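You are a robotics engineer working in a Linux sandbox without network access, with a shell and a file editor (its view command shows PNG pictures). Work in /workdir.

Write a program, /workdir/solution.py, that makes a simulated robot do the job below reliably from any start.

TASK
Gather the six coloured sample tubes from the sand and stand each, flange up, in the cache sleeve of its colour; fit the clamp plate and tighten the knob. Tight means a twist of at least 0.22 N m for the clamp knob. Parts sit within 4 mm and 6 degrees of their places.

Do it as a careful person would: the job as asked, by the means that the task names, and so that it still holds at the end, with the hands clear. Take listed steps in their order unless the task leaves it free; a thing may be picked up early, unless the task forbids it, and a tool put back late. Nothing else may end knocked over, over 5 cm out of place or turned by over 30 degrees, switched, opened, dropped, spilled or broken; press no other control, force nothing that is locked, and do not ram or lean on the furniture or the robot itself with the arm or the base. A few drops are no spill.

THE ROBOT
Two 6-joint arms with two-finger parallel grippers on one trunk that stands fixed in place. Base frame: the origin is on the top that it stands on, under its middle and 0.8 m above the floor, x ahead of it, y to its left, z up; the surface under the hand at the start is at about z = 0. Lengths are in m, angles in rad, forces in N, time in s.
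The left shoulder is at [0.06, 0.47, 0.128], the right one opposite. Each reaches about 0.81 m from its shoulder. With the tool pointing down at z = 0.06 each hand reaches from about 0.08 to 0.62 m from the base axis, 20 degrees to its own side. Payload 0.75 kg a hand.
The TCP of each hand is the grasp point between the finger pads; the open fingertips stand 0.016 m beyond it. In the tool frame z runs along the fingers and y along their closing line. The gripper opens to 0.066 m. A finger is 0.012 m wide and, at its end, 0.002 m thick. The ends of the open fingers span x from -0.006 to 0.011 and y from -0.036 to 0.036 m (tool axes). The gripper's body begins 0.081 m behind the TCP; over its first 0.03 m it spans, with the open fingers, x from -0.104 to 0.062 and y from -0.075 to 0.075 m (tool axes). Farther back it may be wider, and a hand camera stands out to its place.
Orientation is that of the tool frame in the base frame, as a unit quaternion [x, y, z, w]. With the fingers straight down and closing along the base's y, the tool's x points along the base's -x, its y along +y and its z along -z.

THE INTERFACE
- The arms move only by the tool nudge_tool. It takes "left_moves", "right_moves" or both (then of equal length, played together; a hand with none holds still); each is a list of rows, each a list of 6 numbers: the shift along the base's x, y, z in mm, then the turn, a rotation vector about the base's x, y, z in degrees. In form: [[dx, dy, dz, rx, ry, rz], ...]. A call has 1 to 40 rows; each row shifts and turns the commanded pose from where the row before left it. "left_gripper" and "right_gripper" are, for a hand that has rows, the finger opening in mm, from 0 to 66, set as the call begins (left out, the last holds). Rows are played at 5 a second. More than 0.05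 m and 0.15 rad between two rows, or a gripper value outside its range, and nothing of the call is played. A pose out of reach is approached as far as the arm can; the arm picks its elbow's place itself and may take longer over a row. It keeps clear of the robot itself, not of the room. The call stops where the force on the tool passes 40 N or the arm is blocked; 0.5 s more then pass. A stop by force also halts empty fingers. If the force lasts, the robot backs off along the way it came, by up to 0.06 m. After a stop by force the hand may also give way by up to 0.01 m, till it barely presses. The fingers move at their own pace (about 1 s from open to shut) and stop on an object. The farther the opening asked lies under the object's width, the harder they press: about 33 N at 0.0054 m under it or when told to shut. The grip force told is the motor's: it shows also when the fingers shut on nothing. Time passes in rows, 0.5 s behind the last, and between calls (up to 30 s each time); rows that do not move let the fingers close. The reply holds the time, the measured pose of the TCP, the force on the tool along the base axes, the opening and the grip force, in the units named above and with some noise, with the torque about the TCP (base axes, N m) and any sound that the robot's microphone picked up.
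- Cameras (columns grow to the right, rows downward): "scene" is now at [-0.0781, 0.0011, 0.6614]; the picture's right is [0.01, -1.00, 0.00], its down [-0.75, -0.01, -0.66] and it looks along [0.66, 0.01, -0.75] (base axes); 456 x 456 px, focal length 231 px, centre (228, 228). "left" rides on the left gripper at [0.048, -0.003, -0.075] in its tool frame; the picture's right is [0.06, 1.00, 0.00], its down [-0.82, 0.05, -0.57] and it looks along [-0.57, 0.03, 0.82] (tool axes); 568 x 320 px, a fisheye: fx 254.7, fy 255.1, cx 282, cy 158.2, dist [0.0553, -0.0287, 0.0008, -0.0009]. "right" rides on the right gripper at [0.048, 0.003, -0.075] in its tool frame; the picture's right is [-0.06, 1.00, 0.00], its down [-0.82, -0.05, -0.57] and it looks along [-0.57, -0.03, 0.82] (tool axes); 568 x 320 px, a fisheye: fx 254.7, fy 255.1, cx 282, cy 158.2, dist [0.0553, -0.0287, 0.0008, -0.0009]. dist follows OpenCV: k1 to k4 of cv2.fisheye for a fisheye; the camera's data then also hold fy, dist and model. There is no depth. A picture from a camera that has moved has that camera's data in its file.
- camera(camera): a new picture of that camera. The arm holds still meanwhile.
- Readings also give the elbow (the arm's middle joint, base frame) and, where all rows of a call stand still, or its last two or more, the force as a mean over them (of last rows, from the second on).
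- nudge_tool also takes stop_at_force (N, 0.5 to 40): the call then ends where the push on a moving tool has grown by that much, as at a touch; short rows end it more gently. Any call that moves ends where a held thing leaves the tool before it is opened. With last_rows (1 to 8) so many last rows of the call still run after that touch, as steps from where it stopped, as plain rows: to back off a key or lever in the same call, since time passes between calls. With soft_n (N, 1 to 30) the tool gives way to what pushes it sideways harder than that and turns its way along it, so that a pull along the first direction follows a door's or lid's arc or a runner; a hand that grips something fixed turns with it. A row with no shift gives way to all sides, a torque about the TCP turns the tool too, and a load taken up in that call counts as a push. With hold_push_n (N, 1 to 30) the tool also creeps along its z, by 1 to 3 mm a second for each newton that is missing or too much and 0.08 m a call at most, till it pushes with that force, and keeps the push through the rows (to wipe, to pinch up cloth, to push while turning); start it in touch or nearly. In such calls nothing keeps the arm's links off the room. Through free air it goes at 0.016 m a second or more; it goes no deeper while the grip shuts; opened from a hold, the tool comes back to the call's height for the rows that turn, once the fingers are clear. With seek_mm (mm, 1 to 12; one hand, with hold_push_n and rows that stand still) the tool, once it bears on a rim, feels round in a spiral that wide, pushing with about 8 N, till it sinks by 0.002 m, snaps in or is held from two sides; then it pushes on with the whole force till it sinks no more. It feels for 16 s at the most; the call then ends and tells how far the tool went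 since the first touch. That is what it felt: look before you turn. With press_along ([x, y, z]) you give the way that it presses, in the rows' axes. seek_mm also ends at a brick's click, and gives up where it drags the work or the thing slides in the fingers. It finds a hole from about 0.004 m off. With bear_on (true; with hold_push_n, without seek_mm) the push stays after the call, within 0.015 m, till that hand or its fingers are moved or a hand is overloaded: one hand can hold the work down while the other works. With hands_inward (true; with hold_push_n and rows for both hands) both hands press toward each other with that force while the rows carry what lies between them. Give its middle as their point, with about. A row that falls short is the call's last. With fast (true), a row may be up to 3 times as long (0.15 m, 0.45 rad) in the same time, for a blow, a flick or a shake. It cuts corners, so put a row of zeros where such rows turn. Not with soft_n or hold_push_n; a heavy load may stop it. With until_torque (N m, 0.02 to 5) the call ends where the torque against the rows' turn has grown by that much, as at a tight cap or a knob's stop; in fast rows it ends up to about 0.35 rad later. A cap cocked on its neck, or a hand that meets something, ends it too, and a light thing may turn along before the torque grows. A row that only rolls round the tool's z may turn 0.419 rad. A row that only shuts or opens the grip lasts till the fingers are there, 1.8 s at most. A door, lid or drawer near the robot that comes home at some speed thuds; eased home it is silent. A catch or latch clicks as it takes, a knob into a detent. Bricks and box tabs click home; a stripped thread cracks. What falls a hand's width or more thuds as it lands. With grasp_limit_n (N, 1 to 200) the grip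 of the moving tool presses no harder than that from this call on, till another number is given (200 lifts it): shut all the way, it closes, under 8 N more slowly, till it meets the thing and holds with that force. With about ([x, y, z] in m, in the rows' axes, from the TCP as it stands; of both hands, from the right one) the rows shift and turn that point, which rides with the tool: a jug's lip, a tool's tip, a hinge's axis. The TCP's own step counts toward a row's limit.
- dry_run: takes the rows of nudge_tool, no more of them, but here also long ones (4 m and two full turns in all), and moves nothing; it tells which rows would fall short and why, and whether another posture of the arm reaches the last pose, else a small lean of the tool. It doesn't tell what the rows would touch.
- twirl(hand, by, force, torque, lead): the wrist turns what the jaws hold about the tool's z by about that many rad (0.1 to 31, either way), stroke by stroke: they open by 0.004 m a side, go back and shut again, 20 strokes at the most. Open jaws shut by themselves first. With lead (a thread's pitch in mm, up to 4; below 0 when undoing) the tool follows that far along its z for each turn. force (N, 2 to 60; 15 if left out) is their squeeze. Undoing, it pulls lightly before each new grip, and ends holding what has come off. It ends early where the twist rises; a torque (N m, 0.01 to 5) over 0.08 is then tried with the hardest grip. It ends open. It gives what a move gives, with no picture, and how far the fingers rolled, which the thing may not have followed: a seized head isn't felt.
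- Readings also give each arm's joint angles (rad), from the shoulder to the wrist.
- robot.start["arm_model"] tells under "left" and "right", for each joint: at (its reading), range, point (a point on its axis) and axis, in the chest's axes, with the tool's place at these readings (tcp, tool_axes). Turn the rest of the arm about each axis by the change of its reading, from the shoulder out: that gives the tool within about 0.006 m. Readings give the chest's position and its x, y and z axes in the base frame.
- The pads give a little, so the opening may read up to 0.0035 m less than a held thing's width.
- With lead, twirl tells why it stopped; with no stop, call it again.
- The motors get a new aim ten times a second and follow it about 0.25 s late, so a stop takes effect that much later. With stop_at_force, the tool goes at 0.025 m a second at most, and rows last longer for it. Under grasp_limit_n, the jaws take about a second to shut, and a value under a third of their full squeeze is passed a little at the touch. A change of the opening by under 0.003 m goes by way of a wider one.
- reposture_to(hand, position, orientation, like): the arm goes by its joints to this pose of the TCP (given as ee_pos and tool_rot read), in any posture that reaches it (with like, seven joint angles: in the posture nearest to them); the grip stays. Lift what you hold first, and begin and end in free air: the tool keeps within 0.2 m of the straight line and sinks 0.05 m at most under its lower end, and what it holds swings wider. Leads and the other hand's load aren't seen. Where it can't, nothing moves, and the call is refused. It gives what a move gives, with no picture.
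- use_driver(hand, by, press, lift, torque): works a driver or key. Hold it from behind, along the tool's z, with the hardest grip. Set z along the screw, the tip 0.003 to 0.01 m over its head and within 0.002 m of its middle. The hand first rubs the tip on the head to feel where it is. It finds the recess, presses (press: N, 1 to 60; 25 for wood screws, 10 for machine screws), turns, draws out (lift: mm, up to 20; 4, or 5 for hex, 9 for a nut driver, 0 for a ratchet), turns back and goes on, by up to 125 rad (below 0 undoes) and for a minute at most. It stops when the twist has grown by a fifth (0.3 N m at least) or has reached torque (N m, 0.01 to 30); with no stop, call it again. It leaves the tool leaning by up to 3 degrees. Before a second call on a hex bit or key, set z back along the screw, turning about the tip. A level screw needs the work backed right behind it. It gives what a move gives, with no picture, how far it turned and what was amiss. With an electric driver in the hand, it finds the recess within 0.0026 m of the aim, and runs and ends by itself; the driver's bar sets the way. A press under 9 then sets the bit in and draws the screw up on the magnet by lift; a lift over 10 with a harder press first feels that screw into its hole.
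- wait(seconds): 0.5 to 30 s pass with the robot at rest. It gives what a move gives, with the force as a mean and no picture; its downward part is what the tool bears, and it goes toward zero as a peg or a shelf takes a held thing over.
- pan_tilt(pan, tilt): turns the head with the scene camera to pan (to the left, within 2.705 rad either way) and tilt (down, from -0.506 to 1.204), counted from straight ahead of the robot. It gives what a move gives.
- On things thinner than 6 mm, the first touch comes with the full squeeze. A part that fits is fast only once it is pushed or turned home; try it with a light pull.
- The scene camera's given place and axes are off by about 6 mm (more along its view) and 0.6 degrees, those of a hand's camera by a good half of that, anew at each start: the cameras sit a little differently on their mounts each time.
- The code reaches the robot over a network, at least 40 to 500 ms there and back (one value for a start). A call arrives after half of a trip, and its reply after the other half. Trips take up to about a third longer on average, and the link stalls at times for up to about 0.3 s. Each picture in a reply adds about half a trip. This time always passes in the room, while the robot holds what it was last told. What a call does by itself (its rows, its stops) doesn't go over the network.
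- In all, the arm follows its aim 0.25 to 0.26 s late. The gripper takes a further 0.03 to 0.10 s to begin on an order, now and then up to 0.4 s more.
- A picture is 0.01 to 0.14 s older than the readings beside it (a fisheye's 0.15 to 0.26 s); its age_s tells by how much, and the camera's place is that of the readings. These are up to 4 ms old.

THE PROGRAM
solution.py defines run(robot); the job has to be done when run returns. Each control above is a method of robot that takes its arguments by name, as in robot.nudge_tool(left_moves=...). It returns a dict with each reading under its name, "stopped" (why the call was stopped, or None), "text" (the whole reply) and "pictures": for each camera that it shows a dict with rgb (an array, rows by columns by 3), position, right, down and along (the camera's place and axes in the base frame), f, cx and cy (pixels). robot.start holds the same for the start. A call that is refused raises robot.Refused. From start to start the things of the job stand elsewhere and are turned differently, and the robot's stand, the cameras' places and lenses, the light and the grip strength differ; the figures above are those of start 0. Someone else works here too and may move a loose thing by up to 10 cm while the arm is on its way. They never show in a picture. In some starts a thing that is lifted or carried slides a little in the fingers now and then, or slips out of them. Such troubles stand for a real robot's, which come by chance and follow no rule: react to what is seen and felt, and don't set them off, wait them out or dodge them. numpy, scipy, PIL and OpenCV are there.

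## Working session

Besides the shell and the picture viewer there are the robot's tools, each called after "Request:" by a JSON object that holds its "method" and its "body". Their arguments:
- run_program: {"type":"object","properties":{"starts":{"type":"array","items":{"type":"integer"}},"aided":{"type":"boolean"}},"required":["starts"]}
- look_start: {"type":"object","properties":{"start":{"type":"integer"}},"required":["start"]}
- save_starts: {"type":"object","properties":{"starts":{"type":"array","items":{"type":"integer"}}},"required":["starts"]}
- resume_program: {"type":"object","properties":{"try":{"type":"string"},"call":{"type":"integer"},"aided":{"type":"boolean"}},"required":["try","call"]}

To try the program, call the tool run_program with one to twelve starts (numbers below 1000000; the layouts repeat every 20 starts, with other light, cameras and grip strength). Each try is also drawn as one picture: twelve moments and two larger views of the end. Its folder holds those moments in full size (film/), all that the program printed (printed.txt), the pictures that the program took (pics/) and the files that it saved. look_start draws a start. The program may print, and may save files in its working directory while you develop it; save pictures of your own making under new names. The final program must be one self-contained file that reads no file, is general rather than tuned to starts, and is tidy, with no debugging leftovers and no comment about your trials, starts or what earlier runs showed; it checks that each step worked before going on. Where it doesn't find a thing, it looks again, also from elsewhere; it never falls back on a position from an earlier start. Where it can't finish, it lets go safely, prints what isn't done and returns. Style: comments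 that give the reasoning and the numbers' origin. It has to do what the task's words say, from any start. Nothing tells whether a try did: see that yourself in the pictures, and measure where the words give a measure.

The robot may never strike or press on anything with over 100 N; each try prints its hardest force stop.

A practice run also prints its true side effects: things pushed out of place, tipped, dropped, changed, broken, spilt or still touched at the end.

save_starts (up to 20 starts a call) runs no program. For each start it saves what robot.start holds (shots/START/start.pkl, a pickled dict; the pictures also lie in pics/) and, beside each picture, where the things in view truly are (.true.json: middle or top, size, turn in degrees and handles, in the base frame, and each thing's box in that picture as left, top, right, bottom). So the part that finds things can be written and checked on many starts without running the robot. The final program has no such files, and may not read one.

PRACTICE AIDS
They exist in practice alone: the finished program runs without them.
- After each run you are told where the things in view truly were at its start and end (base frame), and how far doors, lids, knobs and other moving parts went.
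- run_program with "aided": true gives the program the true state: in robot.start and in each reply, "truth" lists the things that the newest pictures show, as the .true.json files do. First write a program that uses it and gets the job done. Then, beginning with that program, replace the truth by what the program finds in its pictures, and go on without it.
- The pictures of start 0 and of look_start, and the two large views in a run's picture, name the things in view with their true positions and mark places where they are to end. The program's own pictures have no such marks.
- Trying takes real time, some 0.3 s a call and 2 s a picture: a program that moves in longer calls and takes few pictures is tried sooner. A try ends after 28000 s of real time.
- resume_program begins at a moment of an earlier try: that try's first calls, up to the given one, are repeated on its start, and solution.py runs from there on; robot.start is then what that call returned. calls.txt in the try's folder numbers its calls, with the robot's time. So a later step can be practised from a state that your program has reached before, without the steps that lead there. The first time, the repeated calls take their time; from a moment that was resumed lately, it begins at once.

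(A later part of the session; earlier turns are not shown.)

Request:
{"method": "run_program", "body": {"starts": [80,81,82,83,84,85,86,87,88,89,90,91]}}

```text
start 80: the program ran to its end; ended at 1515 s after 644 calls; force stops 0; side effects: none; picture: runs/031_start80/film.png
truly, at the start (base frame, m): red sample tube middle [0.262, -0.039, 0.016], turned 0.0 degrees; yellow sample tube middle [0.464, -0.33, 0.016], turned 72.0 degrees; green sample tube middle [0.28, 0.184, 0.016], turned -168.0 degrees; blue sample tube middle [0.419, -0.215, 0.016], turned 84.0 degrees; orange sample tube middle [0.369, -0.079, 0.016], turned 36.0 degrees; purple sample tube middle [0.456, 0.32, 0.016], turned -66.0 degrees; clamp plate middle [0.459, 0.182, 0.054], turned -90.0 degrees; clamp knob middle [0.377, 0.102, 0.042], turned -90.0 degrees; crust crumb middle [0.304, -0.079, 0.004], turned 0.0 degrees; crust crumb middle [0.307, -0.035, 0.004], turned -38.0 degrees; crust crumb middle [0.322, 0.27, 0.003], turned 74.0 degrees; crust crumb middle [0.309, 0.232, 0.004], turned 4.0 degrees; crust crumb middle [0.353, 0.21, 0.004], turned -29.0 degrees; crust crumb middle [0.316, 0.312, 0.004], turned -1.0 degrees; crust crumb middle [0.315, 0.325, 0.004], turned -28.0 degrees; near front castor brake middle [0.346, 0.486, 0.115], turned to -0.0 degrees (shut 0.0, open 22.0)
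truly, at the end (base frame, m): red sample tube middle [0.397, 0.009, 0.127], turned 79.0 degrees; yellow sample tube middle [0.478, -0.058, 0.127], turned 161.0 degrees; blue sample tube middle [0.495, 0.045, 0.127], turned -16.0 degrees; orange sample tube middle [0.419, -0.048, 0.128], turned 166.0 degrees; purple sample tube middle [0.436, 0.055, 0.127], turned -24.0 degrees; clamp plate middle [0.456, -0.001, 0.235], turned -138.0 degrees; clamp knob middle [0.456, -0.001, 0.257], turned 175.0 degrees; tube cap middle [0.284, -0.548, 0.195], turned -80.0 degrees; near front castor brake middle [0.346, 0.486, 0.115], turned to -0.0 degrees (shut 0.0, open 22.0); near front castor fork middle [0.399, 0.525, 0.117], turned to 0.0 degrees (shut 0.0, open 360.0); pebble middle [0.267, 0.393, 0.004], turned -64.0 degrees; tube cap middle [0.284, -0.614, 0.195], turned -105.0 degrees; pebble middle [0.289, 0.407, 0.008], turned -62.0 degrees; pebble middle [0.27, 0.427, 0.006], turned -56.0 degrees; speckled stone middle [0.329, 0.431, 0.017], turned -60.0 degrees; sample tube middle [0.284, -0.548, 0.103], turned -80.0 degrees
truly, parts that move: near front castor brake turns from 0 (shut) to 22 (open) degrees: -0 at the start, -0 to -0 on the way, -0 at the end; near front castor fork turns from 0 (shut) to 360 (open) degrees: 0 at the start, 0 to 0 on the way, 0 at the end
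Done: the tubes stand in their sleeves, the plate is on, the knob took about 0.30 N m.

start 81: the program ran to its end; ended at 1331 s after 523 calls; force stops 0; side effects: none; picture: runs/031_start81/film.png
truly, at the start (base frame, m): red sample tube middle [0.212, -0.089, 0.016], turned 0.0 degrees; yellow sample tube middle [0.414, -0.38, 0.016], turned 72.0 degrees; green sample tube middle [0.23, 0.134, 0.016], turned -168.0 degrees; blue sample tube middle [0.369, -0.265, 0.016], turned 84.0 degrees; orange sample tube middle [0.319, -0.129, 0.016], turned 36.0 degrees; purple sample tube middle [0.406, 0.27, 0.016], turned -66.0 degrees; clamp plate middle [0.409, 0.132, 0.054], turned -90.0 degrees; clamp knob middle [0.327, 0.052, 0.042], turned -90.0 degrees; sample cache middle [0.4, 0.021, 0.134], turned -90.0 degrees; crust crumb middle [0.257, -0.085, 0.004], turned -38.0 degrees; crust crumb middle [0.254, -0.129, 0.004], turned 0.0 degrees; flat pebble middle [0.429, -0.16, 0.008], turned -107.0 degrees; crust crumb middle [0.327, -0.21, 0.003], turned 70.0 degrees; crust crumb middle [0.284, -0.202, 0.004], turned 28.0 degrees; crust crumb middle [0.273, -0.009, 0.003], turned -72.0 degrees; pebble middle [0.489, -0.146, 0.009], turned -112.0 degrees
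truly, at the end (base frame, m): red sample tube middle [0.35, -0.036, 0.127], turned 73.0 degrees; yellow sample tube middle [0.438, -0.092, 0.127], turned -176.0 degrees; green sample tube middle [0.469, -0.042, 0.127], turned 6.0 degrees; blue sample tube middle [0.443, 0.011, 0.127], turned -27.0 degrees; orange sample tube middle [0.377, -0.09, 0.128], turned 175.0 degrees; purple sample tube middle [0.383, 0.013, 0.127], turned 46.0 degrees; clamp plate middle [0.41, -0.039, 0.235], turned -131.0 degrees; clamp knob middle [0.41, -0.039, 0.257], turned -152.0 degrees; near front castor brake middle [0.296, 0.436, 0.115], turned to -0.0 degrees (shut 0.0, open 22.0); near front castor fork middle [0.349, 0.475, 0.117], turned to 0.0 degrees (shut 0.0, open 360.0); near front castor wheel middle [0.324, 0.456, 0.06], turned to -0.0 degrees (shut 0.0, open 360.0); tube cap middle [0.234, -0.598, 0.195], turned -80.0 degrees; speckled stone middle [0.279, 0.381, 0.017], turned -60.0 degrees; pebble middle [0.239, 0.357, 0.008], turned -62.0 degrees; pebble middle [0.217, 0.343, 0.004], turned -64.0 degrees; pebble middle [0.22, 0.377, 0.006], turned -56.0 degrees
truly, parts that move: near front castor brake turns from 0 (shut) to 22 (open) degrees: -0 at the start, -0 to -0 on the way, -0 at the end; near front castor fork turns from 0 (shut) to 360 (open) degrees: 0 at the start, 0 to 0 on the way, 0 at the end; near front castor wheel turns from 0 (shut) to 360 (open) degrees: -0 at the start, -0 to -0 on the way, -0 at the end
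Done: the tubes stand in their sleeves, the plate is on, the knob took about 0.40 N m.

start 82: the program ran to its end; ended at 1515 s after 578 calls; force stops 0; side effects: none; picture: runs/031_start82/film.png
truly, at the start (base frame, m): red sample tube middle [0.262, -0.089, 0.016], turned 0.0 degrees; yellow sample tube middle [0.464, -0.38, 0.016], turned 72.0 degrees; green sample tube middle [0.28, 0.134, 0.016], turned -168.0 degrees; blue sample tube middle [0.419, -0.265, 0.016], turned 84.0 degrees; orange sample tube middle [0.369, -0.129, 0.016], turned 36.0 degrees; purple sample tube middle [0.456, 0.27, 0.016], turned -66.0 degrees; clamp plate middle [0.459, 0.132, 0.054], turned -90.0 degrees; clamp knob middle [0.377, 0.052, 0.042], turned -90.0 degrees; crust crumb middle [0.307, -0.085, 0.004], turned -38.0 degrees; crust crumb middle [0.304, -0.129, 0.004], turned 0.0 degrees; crust crumb middle [0.338, 0.107, 0.004], turned -90.0 degrees; crust crumb middle [0.316, 0.093, 0.004], turned -83.0 degrees; crust crumb middle [0.353, 0.16, 0.004], turned -29.0 degrees; sample cache middle [0.45, 0.021, 0.134], turned -90.0 degrees; crust crumb middle [0.309, 0.182, 0.004], turned 4.0 degrees; crust crumb middle [0.389, 0.112, 0.003], turned 42.0 degrees
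truly, at the end (base frame, m): red sample tube middle [0.399, -0.037, 0.127], turned 72.0 degrees; yellow sample tube middle [0.486, -0.093, 0.128], turned 179.0 degrees; green sample tube middle [0.518, -0.045, 0.127], turned 8.0 degrees; blue sample tube middle [0.49, 0.009, 0.127], turned 4.0 degrees; orange sample tube middle [0.426, -0.091, 0.127], turned 179.0 degrees; purple sample tube middle [0.43, 0.013, 0.127], turned -1.0 degrees; clamp plate middle [0.458, -0.041, 0.235], turned -77.0 degrees; clamp knob middle [0.458, -0.041, 0.257], turned 58.0 degrees; near front castor brake middle [0.346, 0.436, 0.115], turned to -0.0 degrees (shut 0.0, open 22.0); near front castor fork middle [0.399, 0.475, 0.117], turned to 0.0 degrees (shut 0.0, open 360.0); tube cap middle [0.284, -0.598, 0.195], turned -80.0 degrees; pebble middle [0.289, 0.357, 0.008], turned -62.0 degrees; near front castor wheel middle [0.374, 0.456, 0.06], turned to -0.0 degrees (shut 0.0, open 360.0); speckled stone middle [0.329, 0.381, 0.017], turned -60.0 degrees; crust crumb middle [0.255, -0.241, 0.004], turned -71.0 degrees; crust crumb middle [0.304, -0.253, 0.003], turned 88.0 degrees
truly, parts that move: near front castor brake turns from 0 (shut) to 22 (open) degrees: -0 at the start, -0 to -0 on the way, -0 at the end; near front castor fork turns from 0 (shut) to 360 (open) degrees: 0 at the start, 0 to 0 on the way, 0 at the end; near front castor wheel turns from 0 (shut) to 360 (open) degrees: -0 at the start, -0 to -0 on the way, -0 at the end
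Done: the tubes stand in their sleeves, the plate is on, the knob took about 0.31 N m.

start 83: the program ran to its end; ended at 1484 s after 621 calls; force stops 0; side effects: none; picture: runs/031_start83/film.png
truly, at the start (base frame, m): red sample tube middle [0.262, -0.039, 0.016], turned 0.0 degrees; yellow sample tube middle [0.464, -0.33, 0.016], turned 72.0 degrees; green sample tube middle [0.28, 0.184, 0.016], turned -168.0 degrees; blue sample tube middle [0.419, -0.215, 0.016], turned 84.0 degrees; orange sample tube middle [0.369, -0.079, 0.016], turned 36.0 degrees; purple sample tube middle [0.456, 0.32, 0.016], turned -66.0 degrees; clamp plate middle [0.459, 0.182, 0.054], turned -90.0 degrees; clamp knob middle [0.377, 0.102, 0.042], turned -90.0 degrees; crust crumb middle [0.304, -0.079, 0.004], turned 0.0 degrees; crust crumb middle [0.334, -0.152, 0.004], turned 28.0 degrees; crust crumb middle [0.307, -0.035, 0.004], turned -38.0 degrees; crust crumb middle [0.377, -0.16, 0.003], turned 70.0 degrees; crust crumb middle [0.314, -0.188, 0.003], turned 82.0 degrees; crust crumb middle [0.269, -0.163, 0.004], turned -37.0 degrees; crust crumb middle [0.304, -0.203, 0.003], turned 88.0 degrees; sample cache middle [0.45, 0.071, 0.134], turned -90.0 degrees
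truly, at the end (base frame, m): red sample tube middle [0.395, 0.009, 0.127], turned 78.0 degrees; yellow sample tube middle [0.477, -0.057, 0.127], turned -152.0 degrees; blue sample tube middle [0.493, 0.046, 0.127], turned -28.0 degrees; orange sample tube middle [0.416, -0.047, 0.128], turned 162.0 degrees; purple sample tube middle [0.433, 0.055, 0.127], turned -33.0 degrees; clamp plate middle [0.454, 0.0, 0.235], turned -139.0 degrees; clamp knob middle [0.454, -0.001, 0.257], turned 178.0 degrees; tube cap middle [0.284, -0.548, 0.195], turned -80.0 degrees; near front castor brake middle [0.346, 0.486, 0.115], turned to -0.0 degrees (shut 0.0, open 22.0); near front castor fork middle [0.399, 0.525, 0.117], turned to 0.0 degrees (shut 0.0, open 360.0); tube cap middle [0.284, -0.614, 0.195], turned -105.0 degrees; pebble middle [0.289, 0.407, 0.008], turned -62.0 degrees; pebble middle [0.27, 0.427, 0.006], turned -56.0 degrees; speckled stone middle [0.329, 0.431, 0.017], turned -60.0 degrees; sample tube middle [0.284, -0.548, 0.103], turned -80.0 degrees; near front castor wheel middle [0.374, 0.506, 0.06], turned to -0.0 degrees (shut 0.0, open 360.0)
truly, parts that move: near front castor brake turns from 0 (shut) to 22 (open) degrees: -0 at the start, -0 to -0 on the way, -0 at the end; near front castor fork turns from 0 (shut) to 360 (open) degrees: 0 at the start, 0 to 0 on the way, 0 at the end; near front castor wheel turns from 0 (shut) to 360 (open) degrees: -0 at the start, -0 to -0 on the way, -0 at the end
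Done: the tubes stand in their sleeves, the plate is on, the knob took about 0.29 N m.

start 84: the program ran to its end; ended at 1744 s after 610 calls; force stops 0; side effects: none; picture: runs/031_start84/film.png
truly, at the start (base frame, m): red sample tube middle [0.212, -0.089, 0.016], turned 0.0 degrees; yellow sample tube middle [0.414, -0.38, 0.016], turned 72.0 degrees; green sample tube middle [0.23, 0.134, 0.016], turned -168.0 degrees; blue sample tube middle [0.369, -0.265, 0.016], turned 84.0 degrees; orange sample tube middle [0.319, -0.129, 0.016], turned 36.0 degrees; purple sample tube middle [0.406, 0.27, 0.016], turned -66.0 degrees; clamp plate middle [0.409, 0.132, 0.054], turned -90.0 degrees; clamp knob middle [0.327, 0.052, 0.042], turned -90.0 degrees; crust crumb middle [0.303, 0.16, 0.004], turned -29.0 degrees; crust crumb middle [0.311, -0.194, 0.003], turned -60.0 degrees; crust crumb middle [0.259, 0.182, 0.004], turned 4.0 degrees; crust crumb middle [0.284, -0.202, 0.004], turned 28.0 degrees; crust crumb middle [0.327, -0.21, 0.003], turned 70.0 degrees; crust crumb middle [0.272, 0.22, 0.003], turned 74.0 degrees; crust crumb middle [0.303, 0.233, 0.002], turned 10.0 degrees; crust crumb middle [0.254, -0.129, 0.004], turned 0.0 degrees
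truly, at the end (base frame, m): red sample tube middle [0.347, -0.04, 0.127], turned 72.0 degrees; yellow sample tube middle [0.431, -0.101, 0.127], turned -158.0 degrees; blue sample tube middle [0.442, 0.001, 0.127], turned -37.0 degrees; orange sample tube middle [0.372, -0.095, 0.128], turned 166.0 degrees; purple sample tube middle [0.383, 0.008, 0.127], turned -32.0 degrees; clamp plate middle [0.408, -0.048, 0.235], turned -122.0 degrees; clamp knob middle [0.407, -0.047, 0.257], turned -156.0 degrees; near front castor brake middle [0.296, 0.436, 0.115], turned to -0.0 degrees (shut 0.0, open 22.0); near front castor fork middle [0.349, 0.475, 0.117], turned to 0.0 degrees (shut 0.0, open 360.0); near front castor wheel middle [0.324, 0.456, 0.06], turned to -0.0 degrees (shut 0.0, open 360.0); tube cap middle [0.234, -0.598, 0.195], turned -80.0 degrees; speckled stone middle [0.279, 0.381, 0.017], turned -60.0 degrees; pebble middle [0.356, 0.397, 0.011], turned -53.0 degrees; crust crumb middle [0.205, -0.241, 0.004], turned -71.0 degrees; crust crumb middle [0.219, -0.213, 0.004], turned -37.0 degrees; crust crumb middle [0.284, -0.202, 0.004], turned 28.0 degrees
truly, parts that move: near front castor brake turns from 0 (shut) to 22 (open) degrees: -0 at the start, -0 to -0 on the way, -0 at the end; near front castor fork turns from 0 (shut) to 360 (open) degrees: 0 at the start, 0 to 0 on the way, 0 at the end; near front castor wheel turns from 0 (shut) to 360 (open) degrees: -0 at the start, -0 to -0 on the way, -0 at the end
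Done: the tubes stand in their sleeves, the plate is on, the knob took about 0.30 N m.

start 85: the program ran to its end; ended at 1397 s after 540 calls; force stops 0; side effects: none; picture: runs/031_start85/film.png
truly, at the start (base frame, m): red sample tube middle [0.262, -0.089, 0.016], turned 0.0 degrees; yellow sample tube middle [0.464, -0.38, 0.016], turned 72.0 degrees; green sample tube middle [0.28, 0.134, 0.016], turned -168.0 degrees; blue sample tube middle [0.419, -0.265, 0.016], turned 84.0 degrees; orange sample tube middle [0.369, -0.129, 0.016], turned 36.0 degrees; purple sample tube middle [0.456, 0.27, 0.016], turned -66.0 degrees; clamp plate middle [0.459, 0.132, 0.054], turned -90.0 degrees; clamp knob middle [0.377, 0.052, 0.042], turned -90.0 degrees; crust crumb middle [0.309, 0.182, 0.004], turned 4.0 degrees; crust crumb middle [0.353, 0.16, 0.004], turned -29.0 degrees; crust crumb middle [0.338, 0.107, 0.004], turned -90.0 degrees; crust crumb middle [0.322, 0.22, 0.003], turned 74.0 degrees; crust crumb middle [0.316, 0.093, 0.004], turned -83.0 degrees; crust crumb middle [0.251, 0.147, 0.004], turned -1.0 degrees; crust crumb middle [0.353, 0.233, 0.002], turned 10.0 degrees; crust crumb middle [0.255, 0.102, 0.003], turned -69.0 degrees
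truly, at the end (base frame, m): red sample tube middle [0.399, -0.037, 0.127], turned 71.0 degrees; yellow sample tube middle [0.485, -0.095, 0.127], turned -153.0 degrees; green sample tube middle [0.518, -0.047, 0.127], turned 4.0 degrees; blue sample tube middle [0.491, 0.007, 0.127], turned -65.0 degrees; orange sample tube middle [0.426, -0.092, 0.128], turned 170.0 degrees; purple sample tube middle [0.432, 0.012, 0.127], turned -18.0 degrees; clamp plate middle [0.459, -0.042, 0.235], turned -155.0 degrees; clamp knob middle [0.458, -0.042, 0.257], turned 162.0 degrees; near front castor brake middle [0.346, 0.436, 0.115], turned to -0.0 degrees (shut 0.0, open 22.0); near front castor fork middle [0.399, 0.475, 0.117], turned to 0.0 degrees (shut 0.0, open 360.0); tube cap middle [0.284, -0.598, 0.195], turned -80.0 degrees; near front castor wheel middle [0.374, 0.456, 0.06], turned to -0.0 degrees (shut 0.0, open 360.0); pebble middle [0.289, 0.357, 0.008], turned -62.0 degrees; speckled stone middle [0.329, 0.381, 0.017], turned -60.0 degrees; gravel stone middle [0.269, 0.425, 0.007], turned -7.0 degrees; crust crumb middle [0.255, -0.241, 0.004], turned -71.0 degrees
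truly, parts that move: near front castor brake turns from 0 (shut) to 22 (open) degrees: -0 at the start, -0 to -0 on the way, -0 at the end; near front castor fork turns from 0 (shut) to 360 (open) degrees: 0 at the start, 0 to 0 on the way, 0 at the end; near front castor wheel turns from 0 (shut) to 360 (open) degrees: -0 at the start, -0 to -0 on the way, -0 at the end
Done: the tubes stand in their sleeves, the plate is on, the knob took about 0.33 N m.

start 86: the program ran to its end; ended at 1383 s after 565 calls; force stops 0; side effects: none; picture: runs/031_start86/film.png
truly, at the start (base frame, m): red sample tube middle [0.262, -0.039, 0.016], turned 0.0 degrees; yellow sample tube middle [0.464, -0.33, 0.016], turned 72.0 degrees; green sample tube middle [0.28, 0.184, 0.016], turned -168.0 degrees; blue sample tube middle [0.419, -0.215, 0.016], turned 84.0 degrees; orange sample tube middle [0.369, -0.079, 0.016], turned 36.0 degrees; purple sample tube middle [0.456, 0.32, 0.016], turned -66.0 degrees; clamp plate middle [0.459, 0.182, 0.054], turned -90.0 degrees; clamp knob middle [0.377, 0.102, 0.042], turned -90.0 degrees; crust crumb middle [0.304, -0.079, 0.004], turned 0.0 degrees; crust crumb middle [0.307, -0.035, 0.004], turned -38.0 degrees; crust crumb middle [0.269, -0.163, 0.004], turned -37.0 degrees; crust crumb middle [0.334, -0.152, 0.004], turned 28.0 degrees; crust crumb middle [0.323, 0.041, 0.003], turned -72.0 degrees; crust crumb middle [0.309, 0.232, 0.004], turned 4.0 degrees; crust crumb middle [0.251, 0.197, 0.004], turned -1.0 degrees; crust crumb middle [0.338, 0.157, 0.004], turned -90.0 degrees
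truly, at the end (base frame, m): red sample tube middle [0.4, 0.013, 0.127], turned 85.0 degrees; yellow sample tube middle [0.486, -0.046, 0.128], turned -122.0 degrees; green sample tube middle [0.519, 0.004, 0.127], turned 1.0 degrees; blue sample tube middle [0.492, 0.058, 0.127], turned -29.0 degrees; orange sample tube middle [0.425, -0.041, 0.127], turned -178.0 degrees; purple sample tube middle [0.432, 0.062, 0.127], turned -27.0 degrees; clamp plate middle [0.46, 0.008, 0.235], turned -114.0 degrees; clamp knob middle [0.459, 0.008, 0.257], turned 177.0 degrees; tube cap middle [0.284, -0.548, 0.195], turned -80.0 degrees; near front castor brake middle [0.346, 0.486, 0.115], turned to -0.0 degrees (shut 0.0, open 22.0); tube cap middle [0.284, -0.614, 0.195], turned -105.0 degrees; near front castor fork middle [0.399, 0.525, 0.117], turned to 0.0 degrees (shut 0.0, open 360.0); pebble middle [0.267, 0.393, 0.004], turned -64.0 degrees; pebble middle [0.289, 0.407, 0.008], turned -62.0 degrees; sample tube middle [0.284, -0.548, 0.103], turned -80.0 degrees; pebble middle [0.27, 0.427, 0.006], turned -56.0 degrees
truly, parts that move: near front castor brake turns from 0 (shut) to 22 (open) degrees: -0 at the start, -0 to -0 on the way, -0 at the end; near front castor fork turns from 0 (shut) to 360 (open) degrees: 0 at the start, 0 to 0 on the way, 0 at the end; near front castor wheel turns from 0 (shut) to 360 (open) degrees: -0 at the start, -0 to -0 on the way, -0 at the end
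Trouble: no clear way for the right arm.
Done: the tubes stand in their sleeves, the plate is on, the knob took about 0.41 N m.

start 87: the program ran to its end; ended at 1497 s after 551 calls; force stops 0; side effects: pebble was pushed out of place; picture: runs/031_start87/film.png
truly, at the start (base frame, m): red sample tube middle [0.212, -0.089, 0.016], turned 0.0 degrees; yellow sample tube middle [0.414, -0.38, 0.016], turned 72.0 degrees; green sample tube middle [0.23, 0.134, 0.016], turned -168.0 degrees; blue sample tube middle [0.369, -0.265, 0.016], turned 84.0 degrees; orange sample tube middle [0.319, -0.129, 0.016], turned 36.0 degrees; purple sample tube middle [0.406, 0.27, 0.016], turned -66.0 degrees; clamp plate middle [0.409, 0.132, 0.054], turned -90.0 degrees; clamp knob middle [0.327, 0.052, 0.042], turned -90.0 degrees; sample cache middle [0.4, 0.021, 0.134], turned -90.0 degrees; crust crumb middle [0.339, 0.112, 0.003], turned 42.0 degrees; crust crumb middle [0.288, 0.107, 0.004], turned -90.0 degrees; crust crumb middle [0.303, 0.16, 0.004], turned -29.0 degrees; crust crumb middle [0.266, 0.093, 0.004], turned -83.0 degrees; crust crumb middle [0.254, -0.129, 0.004], turned 0.0 degrees; crust crumb middle [0.257, -0.085, 0.004], turned -38.0 degrees; crust crumb middle [0.259, 0.182, 0.004], turned 4.0 degrees
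truly, at the end (base frame, m): red sample tube middle [0.35, -0.036, 0.127], turned 71.0 degrees; yellow sample tube middle [0.436, -0.093, 0.128], turned -167.0 degrees; green sample tube middle [0.468, -0.044, 0.127], turned -6.0 degrees; blue sample tube middle [0.442, 0.009, 0.127], turned -24.0 degrees; orange sample tube middle [0.377, -0.091, 0.127], turned 168.0 degrees; purple sample tube middle [0.382, 0.013, 0.127], turned 40.0 degrees; clamp plate middle [0.41, -0.041, 0.235], turned -84.0 degrees; clamp knob middle [0.409, -0.04, 0.257], turned -153.0 degrees; near front castor brake middle [0.296, 0.436, 0.115], turned to -0.0 degrees (shut 0.0, open 22.0); near front castor fork middle [0.349, 0.475, 0.117], turned to 0.0 degrees (shut 0.0, open 360.0); near front castor wheel middle [0.324, 0.456, 0.06], turned to -0.0 degrees (shut 0.0, open 360.0); tube cap middle [0.234, -0.598, 0.195], turned -80.0 degrees; speckled stone middle [0.279, 0.381, 0.017], turned -60.0 degrees; pebble middle [0.239, 0.357, 0.008], turned -62.0 degrees; pebble middle [0.217, 0.343, 0.004], turned -64.0 degrees; pebble middle [0.22, 0.377, 0.006], turned -56.0 degrees
truly, parts that move: near front castor brake turns from 0 (shut) to 22 (open) degrees: -0 at the start, -0 to -0 on the way, -0 at the end; near front castor fork turns from 0 (shut) to 360 (open) degrees: 0 at the start, 0 to 0 on the way, 0 at the end; near front castor wheel turns from 0 (shut) to 360 (open) degrees: -0 at the start, -0 to -0 on the way, -0 at the end
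Trouble: the left arm did not get there: stopped in row 13 (left hand): the held thing left the tool; the commanded pose is now the measured one.
Trouble: the knob is not seen in its place.
Done: the tubes stand in their sleeves, the plate is on, the knob took about 0.37 N m.

start 88: the program ran to its end; ended at 1429 s after 520 calls; force stops 0; side effects: none; picture: runs/031_start88/film.png
truly, at the start (base frame, m): red sample tube middle [0.262, -0.089, 0.016], turned 0.0 degrees; yellow sample tube middle [0.464, -0.38, 0.016], turned 72.0 degrees; green sample tube middle [0.28, 0.134, 0.016], turned -168.0 degrees; blue sample tube middle [0.419, -0.265, 0.016], turned 84.0 degrees; orange sample tube middle [0.369, -0.129, 0.016], turned 36.0 degrees; purple sample tube middle [0.456, 0.27, 0.016], turned -66.0 degrees; clamp plate middle [0.459, 0.132, 0.054], turned -90.0 degrees; clamp knob middle [0.377, 0.052, 0.042], turned -90.0 degrees; crust crumb middle [0.304, -0.129, 0.004], turned 0.0 degrees; crust crumb middle [0.334, -0.202, 0.004], turned 28.0 degrees; crust crumb middle [0.307, -0.085, 0.004], turned -38.0 degrees; crust crumb middle [0.269, -0.213, 0.004], turned -37.0 degrees; crust crumb middle [0.314, -0.238, 0.003], turned 82.0 degrees; crust crumb middle [0.304, -0.253, 0.003], turned 88.0 degrees; crust crumb middle [0.255, 0.102, 0.003], turned -69.0 degrees; crust crumb middle [0.255, -0.241, 0.004], turned -71.0 degrees
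truly, at the end (base frame, m): red sample tube middle [0.399, -0.037, 0.127], turned 68.0 degrees; yellow sample tube middle [0.485, -0.097, 0.127], turned -159.0 degrees; green sample tube middle [0.519, -0.048, 0.127], turned 4.0 degrees; blue sample tube middle [0.492, 0.006, 0.127], turned -1.0 degrees; orange sample tube middle [0.424, -0.091, 0.128], turned 168.0 degrees; purple sample tube middle [0.433, 0.011, 0.127], turned -13.0 degrees; clamp plate middle [0.459, -0.044, 0.235], turned -157.0 degrees; clamp knob middle [0.459, -0.043, 0.257], turned 159.0 degrees; near front castor brake middle [0.346, 0.436, 0.115], turned to -0.0 degrees (shut 0.0, open 22.0); near front castor fork middle [0.399, 0.475, 0.117], turned to 0.0 degrees (shut 0.0, open 360.0); tube cap middle [0.284, -0.598, 0.195], turned -80.0 degrees; near front castor wheel middle [0.374, 0.456, 0.06], turned to -0.0 degrees (shut 0.0, open 360.0); pebble middle [0.289, 0.357, 0.008], turned -62.0 degrees; pebble middle [0.267, 0.343, 0.004], turned -64.0 degrees; speckled stone middle [0.329, 0.381, 0.017], turned -60.0 degrees; pebble middle [0.27, 0.377, 0.006], turned -56.0 degrees
truly, parts that move: near front castor brake turns from 0 (shut) to 22 (open) degrees: -0 at the start, -0 to -0 on the way, -0 at the end; near front castor fork turns from 0 (shut) to 360 (open) degrees: 0 at the start, 0 to 0 on the way, 0 at the end; near front castor wheel turns from 0 (shut) to 360 (open) degrees: -0 at the start, -0 to -0 on the way, -0 at the end
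Done: the tubes stand in their sleeves, the plate is on, the knob took about 0.32 N m.

start 89: the program ran to its end; ended at 1430 s after 518 calls; force stops 0; side effects: none; picture: runs/031_start89/film.png
truly, at the start (base frame, m): red sample tube middle [0.212, -0.089, 0.016], turned 0.0 degrees; yellow sample tube middle [0.414, -0.38, 0.016], turned 72.0 degrees; green sample tube middle [0.23, 0.134, 0.016], turned -168.0 degrees; blue sample tube middle [0.369, -0.265, 0.016], turned 84.0 degrees; orange sample tube middle [0.319, -0.129, 0.016], turned 36.0 degrees; purple sample tube middle [0.406, 0.27, 0.016], turned -66.0 degrees; clamp plate middle [0.409, 0.132, 0.054], turned -90.0 degrees; clamp knob middle [0.327, 0.052, 0.042], turned -90.0 degrees; sample cache middle [0.4, 0.021, 0.134], turned -90.0 degrees; crust crumb middle [0.303, 0.16, 0.004], turned -29.0 degrees; crust crumb middle [0.259, 0.182, 0.004], turned 4.0 degrees; crust crumb middle [0.272, 0.22, 0.003], turned 74.0 degrees; crust crumb middle [0.303, 0.233, 0.002], turned 10.0 degrees; crust crumb middle [0.288, 0.107, 0.004], turned -90.0 degrees; crust crumb middle [0.339, 0.112, 0.003], turned 42.0 degrees; crust crumb middle [0.254, -0.129, 0.004], turned 0.0 degrees
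truly, at the end (base frame, m): red sample tube middle [0.349, -0.036, 0.127], turned 78.0 degrees; yellow sample tube middle [0.435, -0.094, 0.128], turned -166.0 degrees; green sample tube middle [0.468, -0.045, 0.127], turned 0.0 degrees; blue sample tube middle [0.441, 0.009, 0.127], turned -1.0 degrees; orange sample tube middle [0.376, -0.09, 0.127], turned 176.0 degrees; purple sample tube middle [0.382, 0.013, 0.127], turned 34.0 degrees; clamp plate middle [0.409, -0.041, 0.235], turned -78.0 degrees; clamp knob middle [0.409, -0.04, 0.257], turned 149.0 degrees; near front castor brake middle [0.296, 0.436, 0.115], turned to -0.0 degrees (shut 0.0, open 22.0); near front castor fork middle [0.349, 0.475, 0.117], turned to 0.0 degrees (shut 0.0, open 360.0); near front castor wheel middle [0.324, 0.456, 0.06], turned to -0.0 degrees (shut 0.0, open 360.0); speckled stone middle [0.279, 0.381, 0.017], turned -60.0 degrees; tube cap middle [0.234, -0.598, 0.195], turned -80.0 degrees; pebble middle [0.239, 0.357, 0.008], turned -62.0 degrees; pebble middle [0.217, 0.343, 0.004], turned -64.0 degrees; pebble middle [0.22, 0.377, 0.006], turned -56.0 degrees
truly, parts that move: near front castor brake turns from 0 (shut) to 22 (open) degrees: -0 at the start, -0 to -0 on the way, -0 at the end; near front castor fork turns from 0 (shut) to 360 (open) degrees: 0 at the start, 0 to 0 on the way, 0 at the end; near front castor wheel turns from 0 (shut) to 360 (open) degrees: -0 at the start, -0 to -0 on the way, -0 at the end
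Done: the tubes stand in their sleeves, the plate is on, the knob took about 0.31 N m.

start 90: the program ran to its end; ended at 1541 s after 628 calls; force stops 0; side effects: none; picture: runs/031_start90/film.png
truly, at the start (base frame, m): red sample tube middle [0.262, -0.089, 0.016], turned 0.0 degrees; yellow sample tube middle [0.464, -0.38, 0.016], turned 72.0 degrees; green sample tube middle [0.28, 0.134, 0.016], turned -168.0 degrees; blue sample tube middle [0.419, -0.265, 0.016], turned 84.0 degrees; orange sample tube middle [0.369, -0.129, 0.016], turned 36.0 degrees; purple sample tube middle [0.456, 0.27, 0.016], turned -66.0 degrees; clamp plate middle [0.459, 0.132, 0.054], turned -90.0 degrees; clamp knob middle [0.377, 0.052, 0.042], turned -90.0 degrees; crust crumb middle [0.309, 0.182, 0.004], turned 4.0 degrees; crust crumb middle [0.307, -0.085, 0.004], turned -38.0 degrees; crust crumb middle [0.353, 0.16, 0.004], turned -29.0 degrees; crust crumb middle [0.304, -0.129, 0.004], turned 0.0 degrees; crust crumb middle [0.322, 0.22, 0.003], turned 74.0 degrees; sample cache middle [0.45, 0.021, 0.134], turned -90.0 degrees; crust crumb middle [0.251, 0.147, 0.004], turned -1.0 degrees; crust crumb middle [0.338, 0.107, 0.004], turned -90.0 degrees
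truly, at the end (base frame, m): red sample tube middle [0.398, -0.038, 0.127], turned 73.0 degrees; yellow sample tube middle [0.485, -0.095, 0.127], turned -172.0 degrees; green sample tube middle [0.517, -0.045, 0.127], turned 8.0 degrees; blue sample tube middle [0.491, 0.008, 0.127], turned -15.0 degrees; orange sample tube middle [0.426, -0.092, 0.128], turned 173.0 degrees; purple sample tube middle [0.431, 0.011, 0.127], turned 19.0 degrees; clamp plate middle [0.458, -0.042, 0.235], turned -143.0 degrees; clamp knob middle [0.458, -0.042, 0.257], turned 162.0 degrees; near front castor brake middle [0.346, 0.436, 0.115], turned to -0.0 degrees (shut 0.0, open 22.0); near front castor fork middle [0.399, 0.475, 0.117], turned to 0.0 degrees (shut 0.0, open 360.0); tube cap middle [0.284, -0.598, 0.195], turned -80.0 degrees; near front castor wheel middle [0.374, 0.456, 0.06], turned to -0.0 degrees (shut 0.0, open 360.0); pebble middle [0.267, 0.343, 0.004], turned -64.0 degrees; pebble middle [0.289, 0.357, 0.008], turned -62.0 degrees; pebble middle [0.27, 0.377, 0.006], turned -56.0 degrees; speckled stone middle [0.329, 0.381, 0.017], turned -60.0 degrees
truly, parts that move: near front castor brake turns from 0 (shut) to 22 (open) degrees: -0 at the start, -0 to -0 on the way, -0 at the end; near front castor fork turns from 0 (shut) to 360 (open) degrees: 0 at the start, 0 to 0 on the way, 0 at the end; near front castor wheel turns from 0 (shut) to 360 (open) degrees: -0 at the start, -0 to -0 on the way, -0 at the end
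Done: the tubes stand in their sleeves, the plate is on, the knob took about 0.33 N m.

start 91: the program ran to its end; ended at 1597 s after 538 calls; force stops 0; side effects: none; picture: runs/031_start91/film.png
truly, at the start (base frame, m): red sample tube middle [0.262, -0.089, 0.016], turned 0.0 degrees; yellow sample tube middle [0.464, -0.38, 0.016], turned 72.0 degrees; green sample tube middle [0.28, 0.134, 0.016], turned -168.0 degrees; blue sample tube middle [0.419, -0.265, 0.016], turned 84.0 degrees; orange sample tube middle [0.369, -0.129, 0.016], turned 36.0 degrees; purple sample tube middle [0.456, 0.27, 0.016], turned -66.0 degrees; clamp plate middle [0.459, 0.132, 0.054], turned -90.0 degrees; clamp knob middle [0.377, 0.052, 0.042], turned -90.0 degrees; crust crumb middle [0.309, 0.182, 0.004], turned 4.0 degrees; crust crumb middle [0.304, -0.129, 0.004], turned 0.0 degrees; crust crumb middle [0.353, 0.16, 0.004], turned -29.0 degrees; crust crumb middle [0.334, -0.202, 0.004], turned 28.0 degrees; crust crumb middle [0.338, 0.107, 0.004], turned -90.0 degrees; crust crumb middle [0.322, 0.22, 0.003], turned 74.0 degrees; crust crumb middle [0.251, 0.147, 0.004], turned -1.0 degrees; crust crumb middle [0.316, 0.093, 0.004], turned -83.0 degrees
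truly, at the end (base frame, m): red sample tube middle [0.399, -0.036, 0.127], turned 73.0 degrees; yellow sample tube middle [0.486, -0.092, 0.127], turned 175.0 degrees; green sample tube middle [0.519, -0.043, 0.127], turned 18.0 degrees; blue sample tube middle [0.491, 0.012, 0.127], turned 2.0 degrees; orange sample tube middle [0.426, -0.089, 0.128], turned 165.0 degrees; purple sample tube middle [0.431, 0.013, 0.127], turned 13.0 degrees; clamp plate middle [0.459, -0.04, 0.235], turned -144.0 degrees; clamp knob middle [0.459, -0.039, 0.257], turned 52.0 degrees; near front castor brake middle [0.346, 0.436, 0.115], turned to -0.0 degrees (shut 0.0, open 22.0); near front castor fork middle [0.399, 0.475, 0.117], turned to 0.0 degrees (shut 0.0, open 360.0); tube cap middle [0.284, -0.598, 0.195], turned -80.0 degrees; pebble middle [0.289, 0.357, 0.008], turned -62.0 degrees; pebble middle [0.27, 0.377, 0.006], turned -56.0 degrees; near front castor wheel middle [0.374, 0.456, 0.06], turned to -0.0 degrees (shut 0.0, open 360.0); speckled stone middle [0.329, 0.381, 0.017], turned -60.0 degrees; crust crumb middle [0.255, -0.241, 0.004], turned -71.0 degrees
truly, parts that move: near front castor brake turns from 0 (shut) to 22 (open) degrees: -0 at the start, -0 to -0 on the way, -0 at the end; near front castor fork turns from 0 (shut) to 360 (open) degrees: 0 at the start, 0 to 0 on the way, 0 at the end; near front castor wheel turns from 0 (shut) to 360 (open) degrees: -0 at the start, -0 to -0 on the way, -0 at the end
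Trouble: the yellow is not seen in its place.
Done: the tubes stand in their sleeves, the plate is on, the knob took about 0.45 N m.
```

View /workdir/runs/031_start87/film.png

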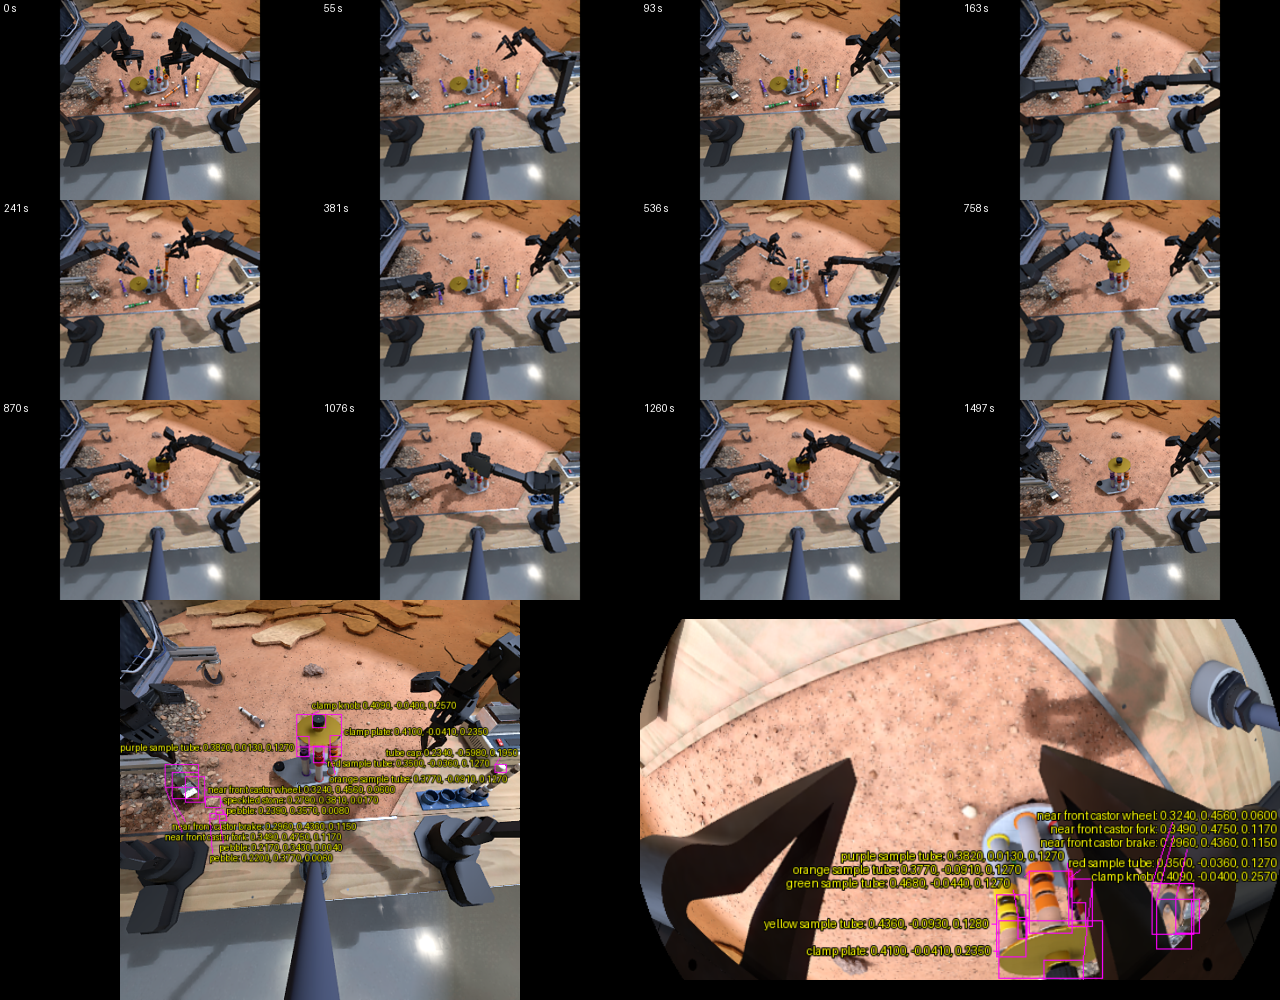

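```bash
cd /workdir && python - <<'E'
import glob, cv2, numpy as np
ims=[]
for s in (80,83,84):
    im=cv2.imread(f'/workdir/runs/031_start{s}/film.png'); c=im[780:990,800:1130]; c=cv2.resize(c,None,fx=1.6,fy=1.6,interpolation=cv2.INTER_CUBIC)
    cv2.putText(c,str(s),(10,25),0,0.8,(255,255,255),2); ims.append(c)
cv2.imwrite('/workdir/v/a.png', np.hstack(ims))
E
ls runs/031_start87/pics | grep png | sort -n | awk -F_ '$1>215 && $1<345' | tr '\n' ' '; ls runs/031_start87/pics | grep scene.png | tr '\n' ' '
```

```text
216_right.png 219_left.png 223_left.png 227_left.png 229_right.png 233_right.png 238_right.png 241_right.png 248_right.png 251_left.png 254_left.png 261_left.png 265_right.png 269_right.png 274_right.png 277_scene.png 279_right.png 281_left.png 283_left.png 287_left.png 291_left.png 297_left.png 302_left.png 308_left.png 310_left.png 314_left.png 316_left.png 319_left.png 323_left.png 325_left.png 327_left.png 333_left.png 335_left.png 338_left.png 340_scene.png 342_left.png 344_right.png 000_scene.png 006_scene.png 044_scene.png 161_scene.png 277_scene.png 340_scene.png 
```

View /workdir/v/a.png

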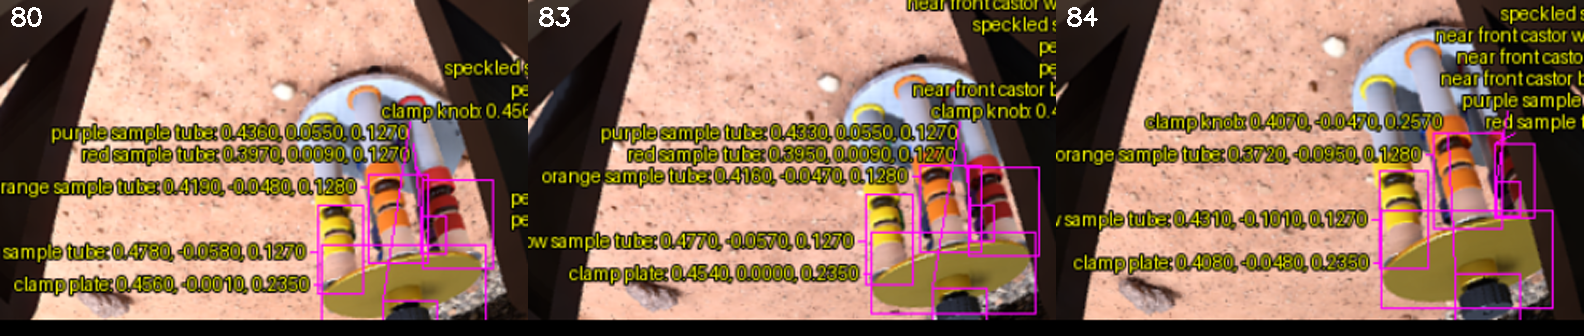

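```bash
cd /workdir && python - <<'E'
import glob, cv2, numpy as np
def pics(s): return sorted((int(f.split('/')[-1].split('_')[0]),f) for f in glob.glob(f'/workdir/runs/031_start{s}/pics/*.png'))
def lab(im,t): cv2.putText(im,t,(10,25),0,0.8,(255,255,255),2); return im
top=[]
for s in (80,83,84):
    P=pics(s); k=max(i for i,(n,f) in enumerate(P) if 'scene' in f)
    top.append(lab(cv2.imread(P[k+1][1]),f'{s} {P[k+1][0]}'))
cv2.imwrite('/workdir/v/a.png', np.hstack(top))
P=pics(87); print([(n,f.split('_')[-1][:-4]) for n,f in P if 140<n<180])
sc=[lab(cv2.resize(cv2.imread(f)[130:300,60:400],None,fx=2.5,fy=2.5,interpolation=cv2.INTER_CUBIC),str(n)) for n,f in P if 'scene' in f and n>10]
cv2.imwrite('/workdir/v/b.png', np.vstack([np.hstack(sc[:2]),np.hstack(sc[2:4])]))
E
```

```text
[(142, 'right'), (146, 'left'), (149, 'left'), (156, 'left'), (161, 'scene'), (163, 'left'), (165, 'left'), (167, 'left'), (170, 'left'), (172, 'left'), (176, 'left')]
```

View /workdir/v/a.png

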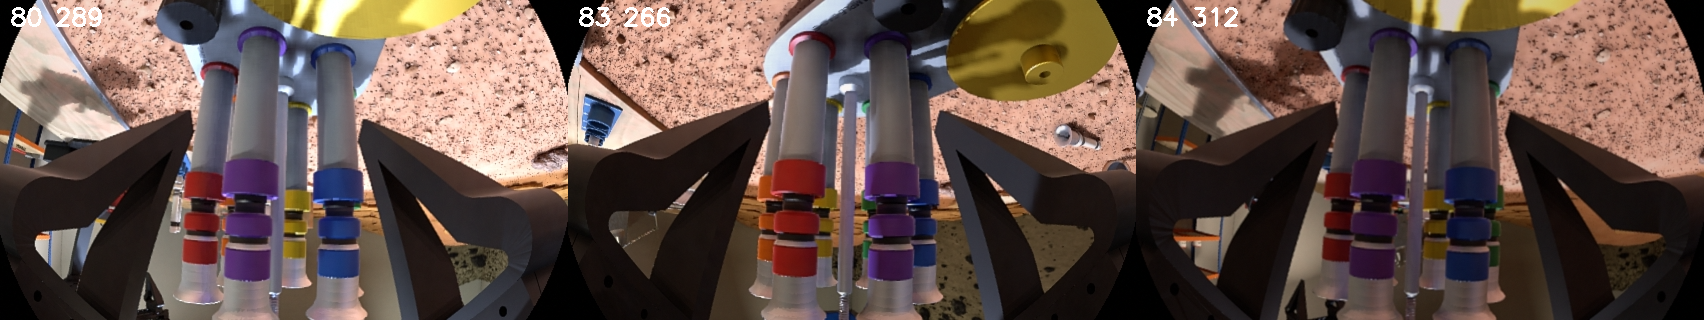

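View /workdir/v/b.png

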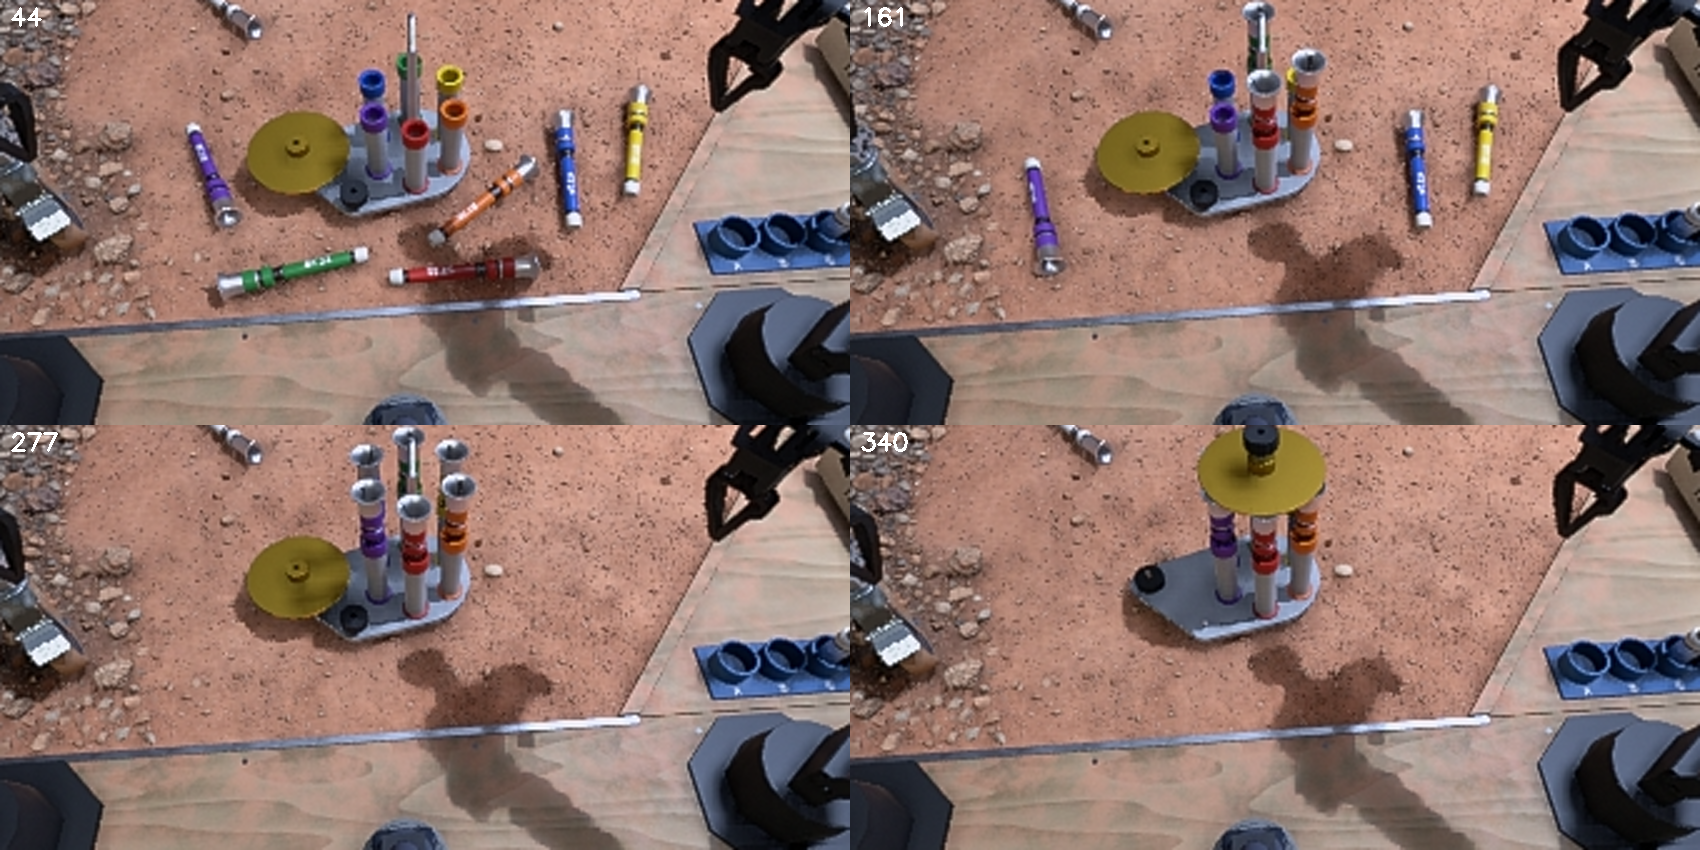

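```bash
cd /workdir && python - <<'E'
import glob, cv2, numpy as np
def pics(s): return sorted((int(f.split('/')[-1].split('_')[0]),f) for f in glob.glob(f'/workdir/runs/031_start{s}/pics/*.png'))
def lab(im,t): cv2.putText(im,t,(10,25),0,0.8,(255,255,255),2); return im
P=pics(87)
sc=[lab(cv2.resize(cv2.imread(f)[160:270,55:165],(440,440),interpolation=cv2.INTER_CUBIC),str(n)) for n,f in P if 'scene' in f and n in (44,161,277)]
f=[f for n,f in pics(80) if 'scene' in f][-1]
sc.append(lab(cv2.resize(cv2.imread(f)[130:270,140:280],(440,440),interpolation=cv2.INTER_CUBIC),'start 80'))
cv2.imwrite('/workdir/v/b.png', np.hstack(sc))
sel=[lab(cv2.imread(f),str(n)) for n,f in P if n in (146,149,156,165,167,170)]
cv2.imwrite('/workdir/v/a.png', np.vstack([np.hstack(sel[:3]),np.hstack(sel[3:])]))
E
```

```text
(no output)
```

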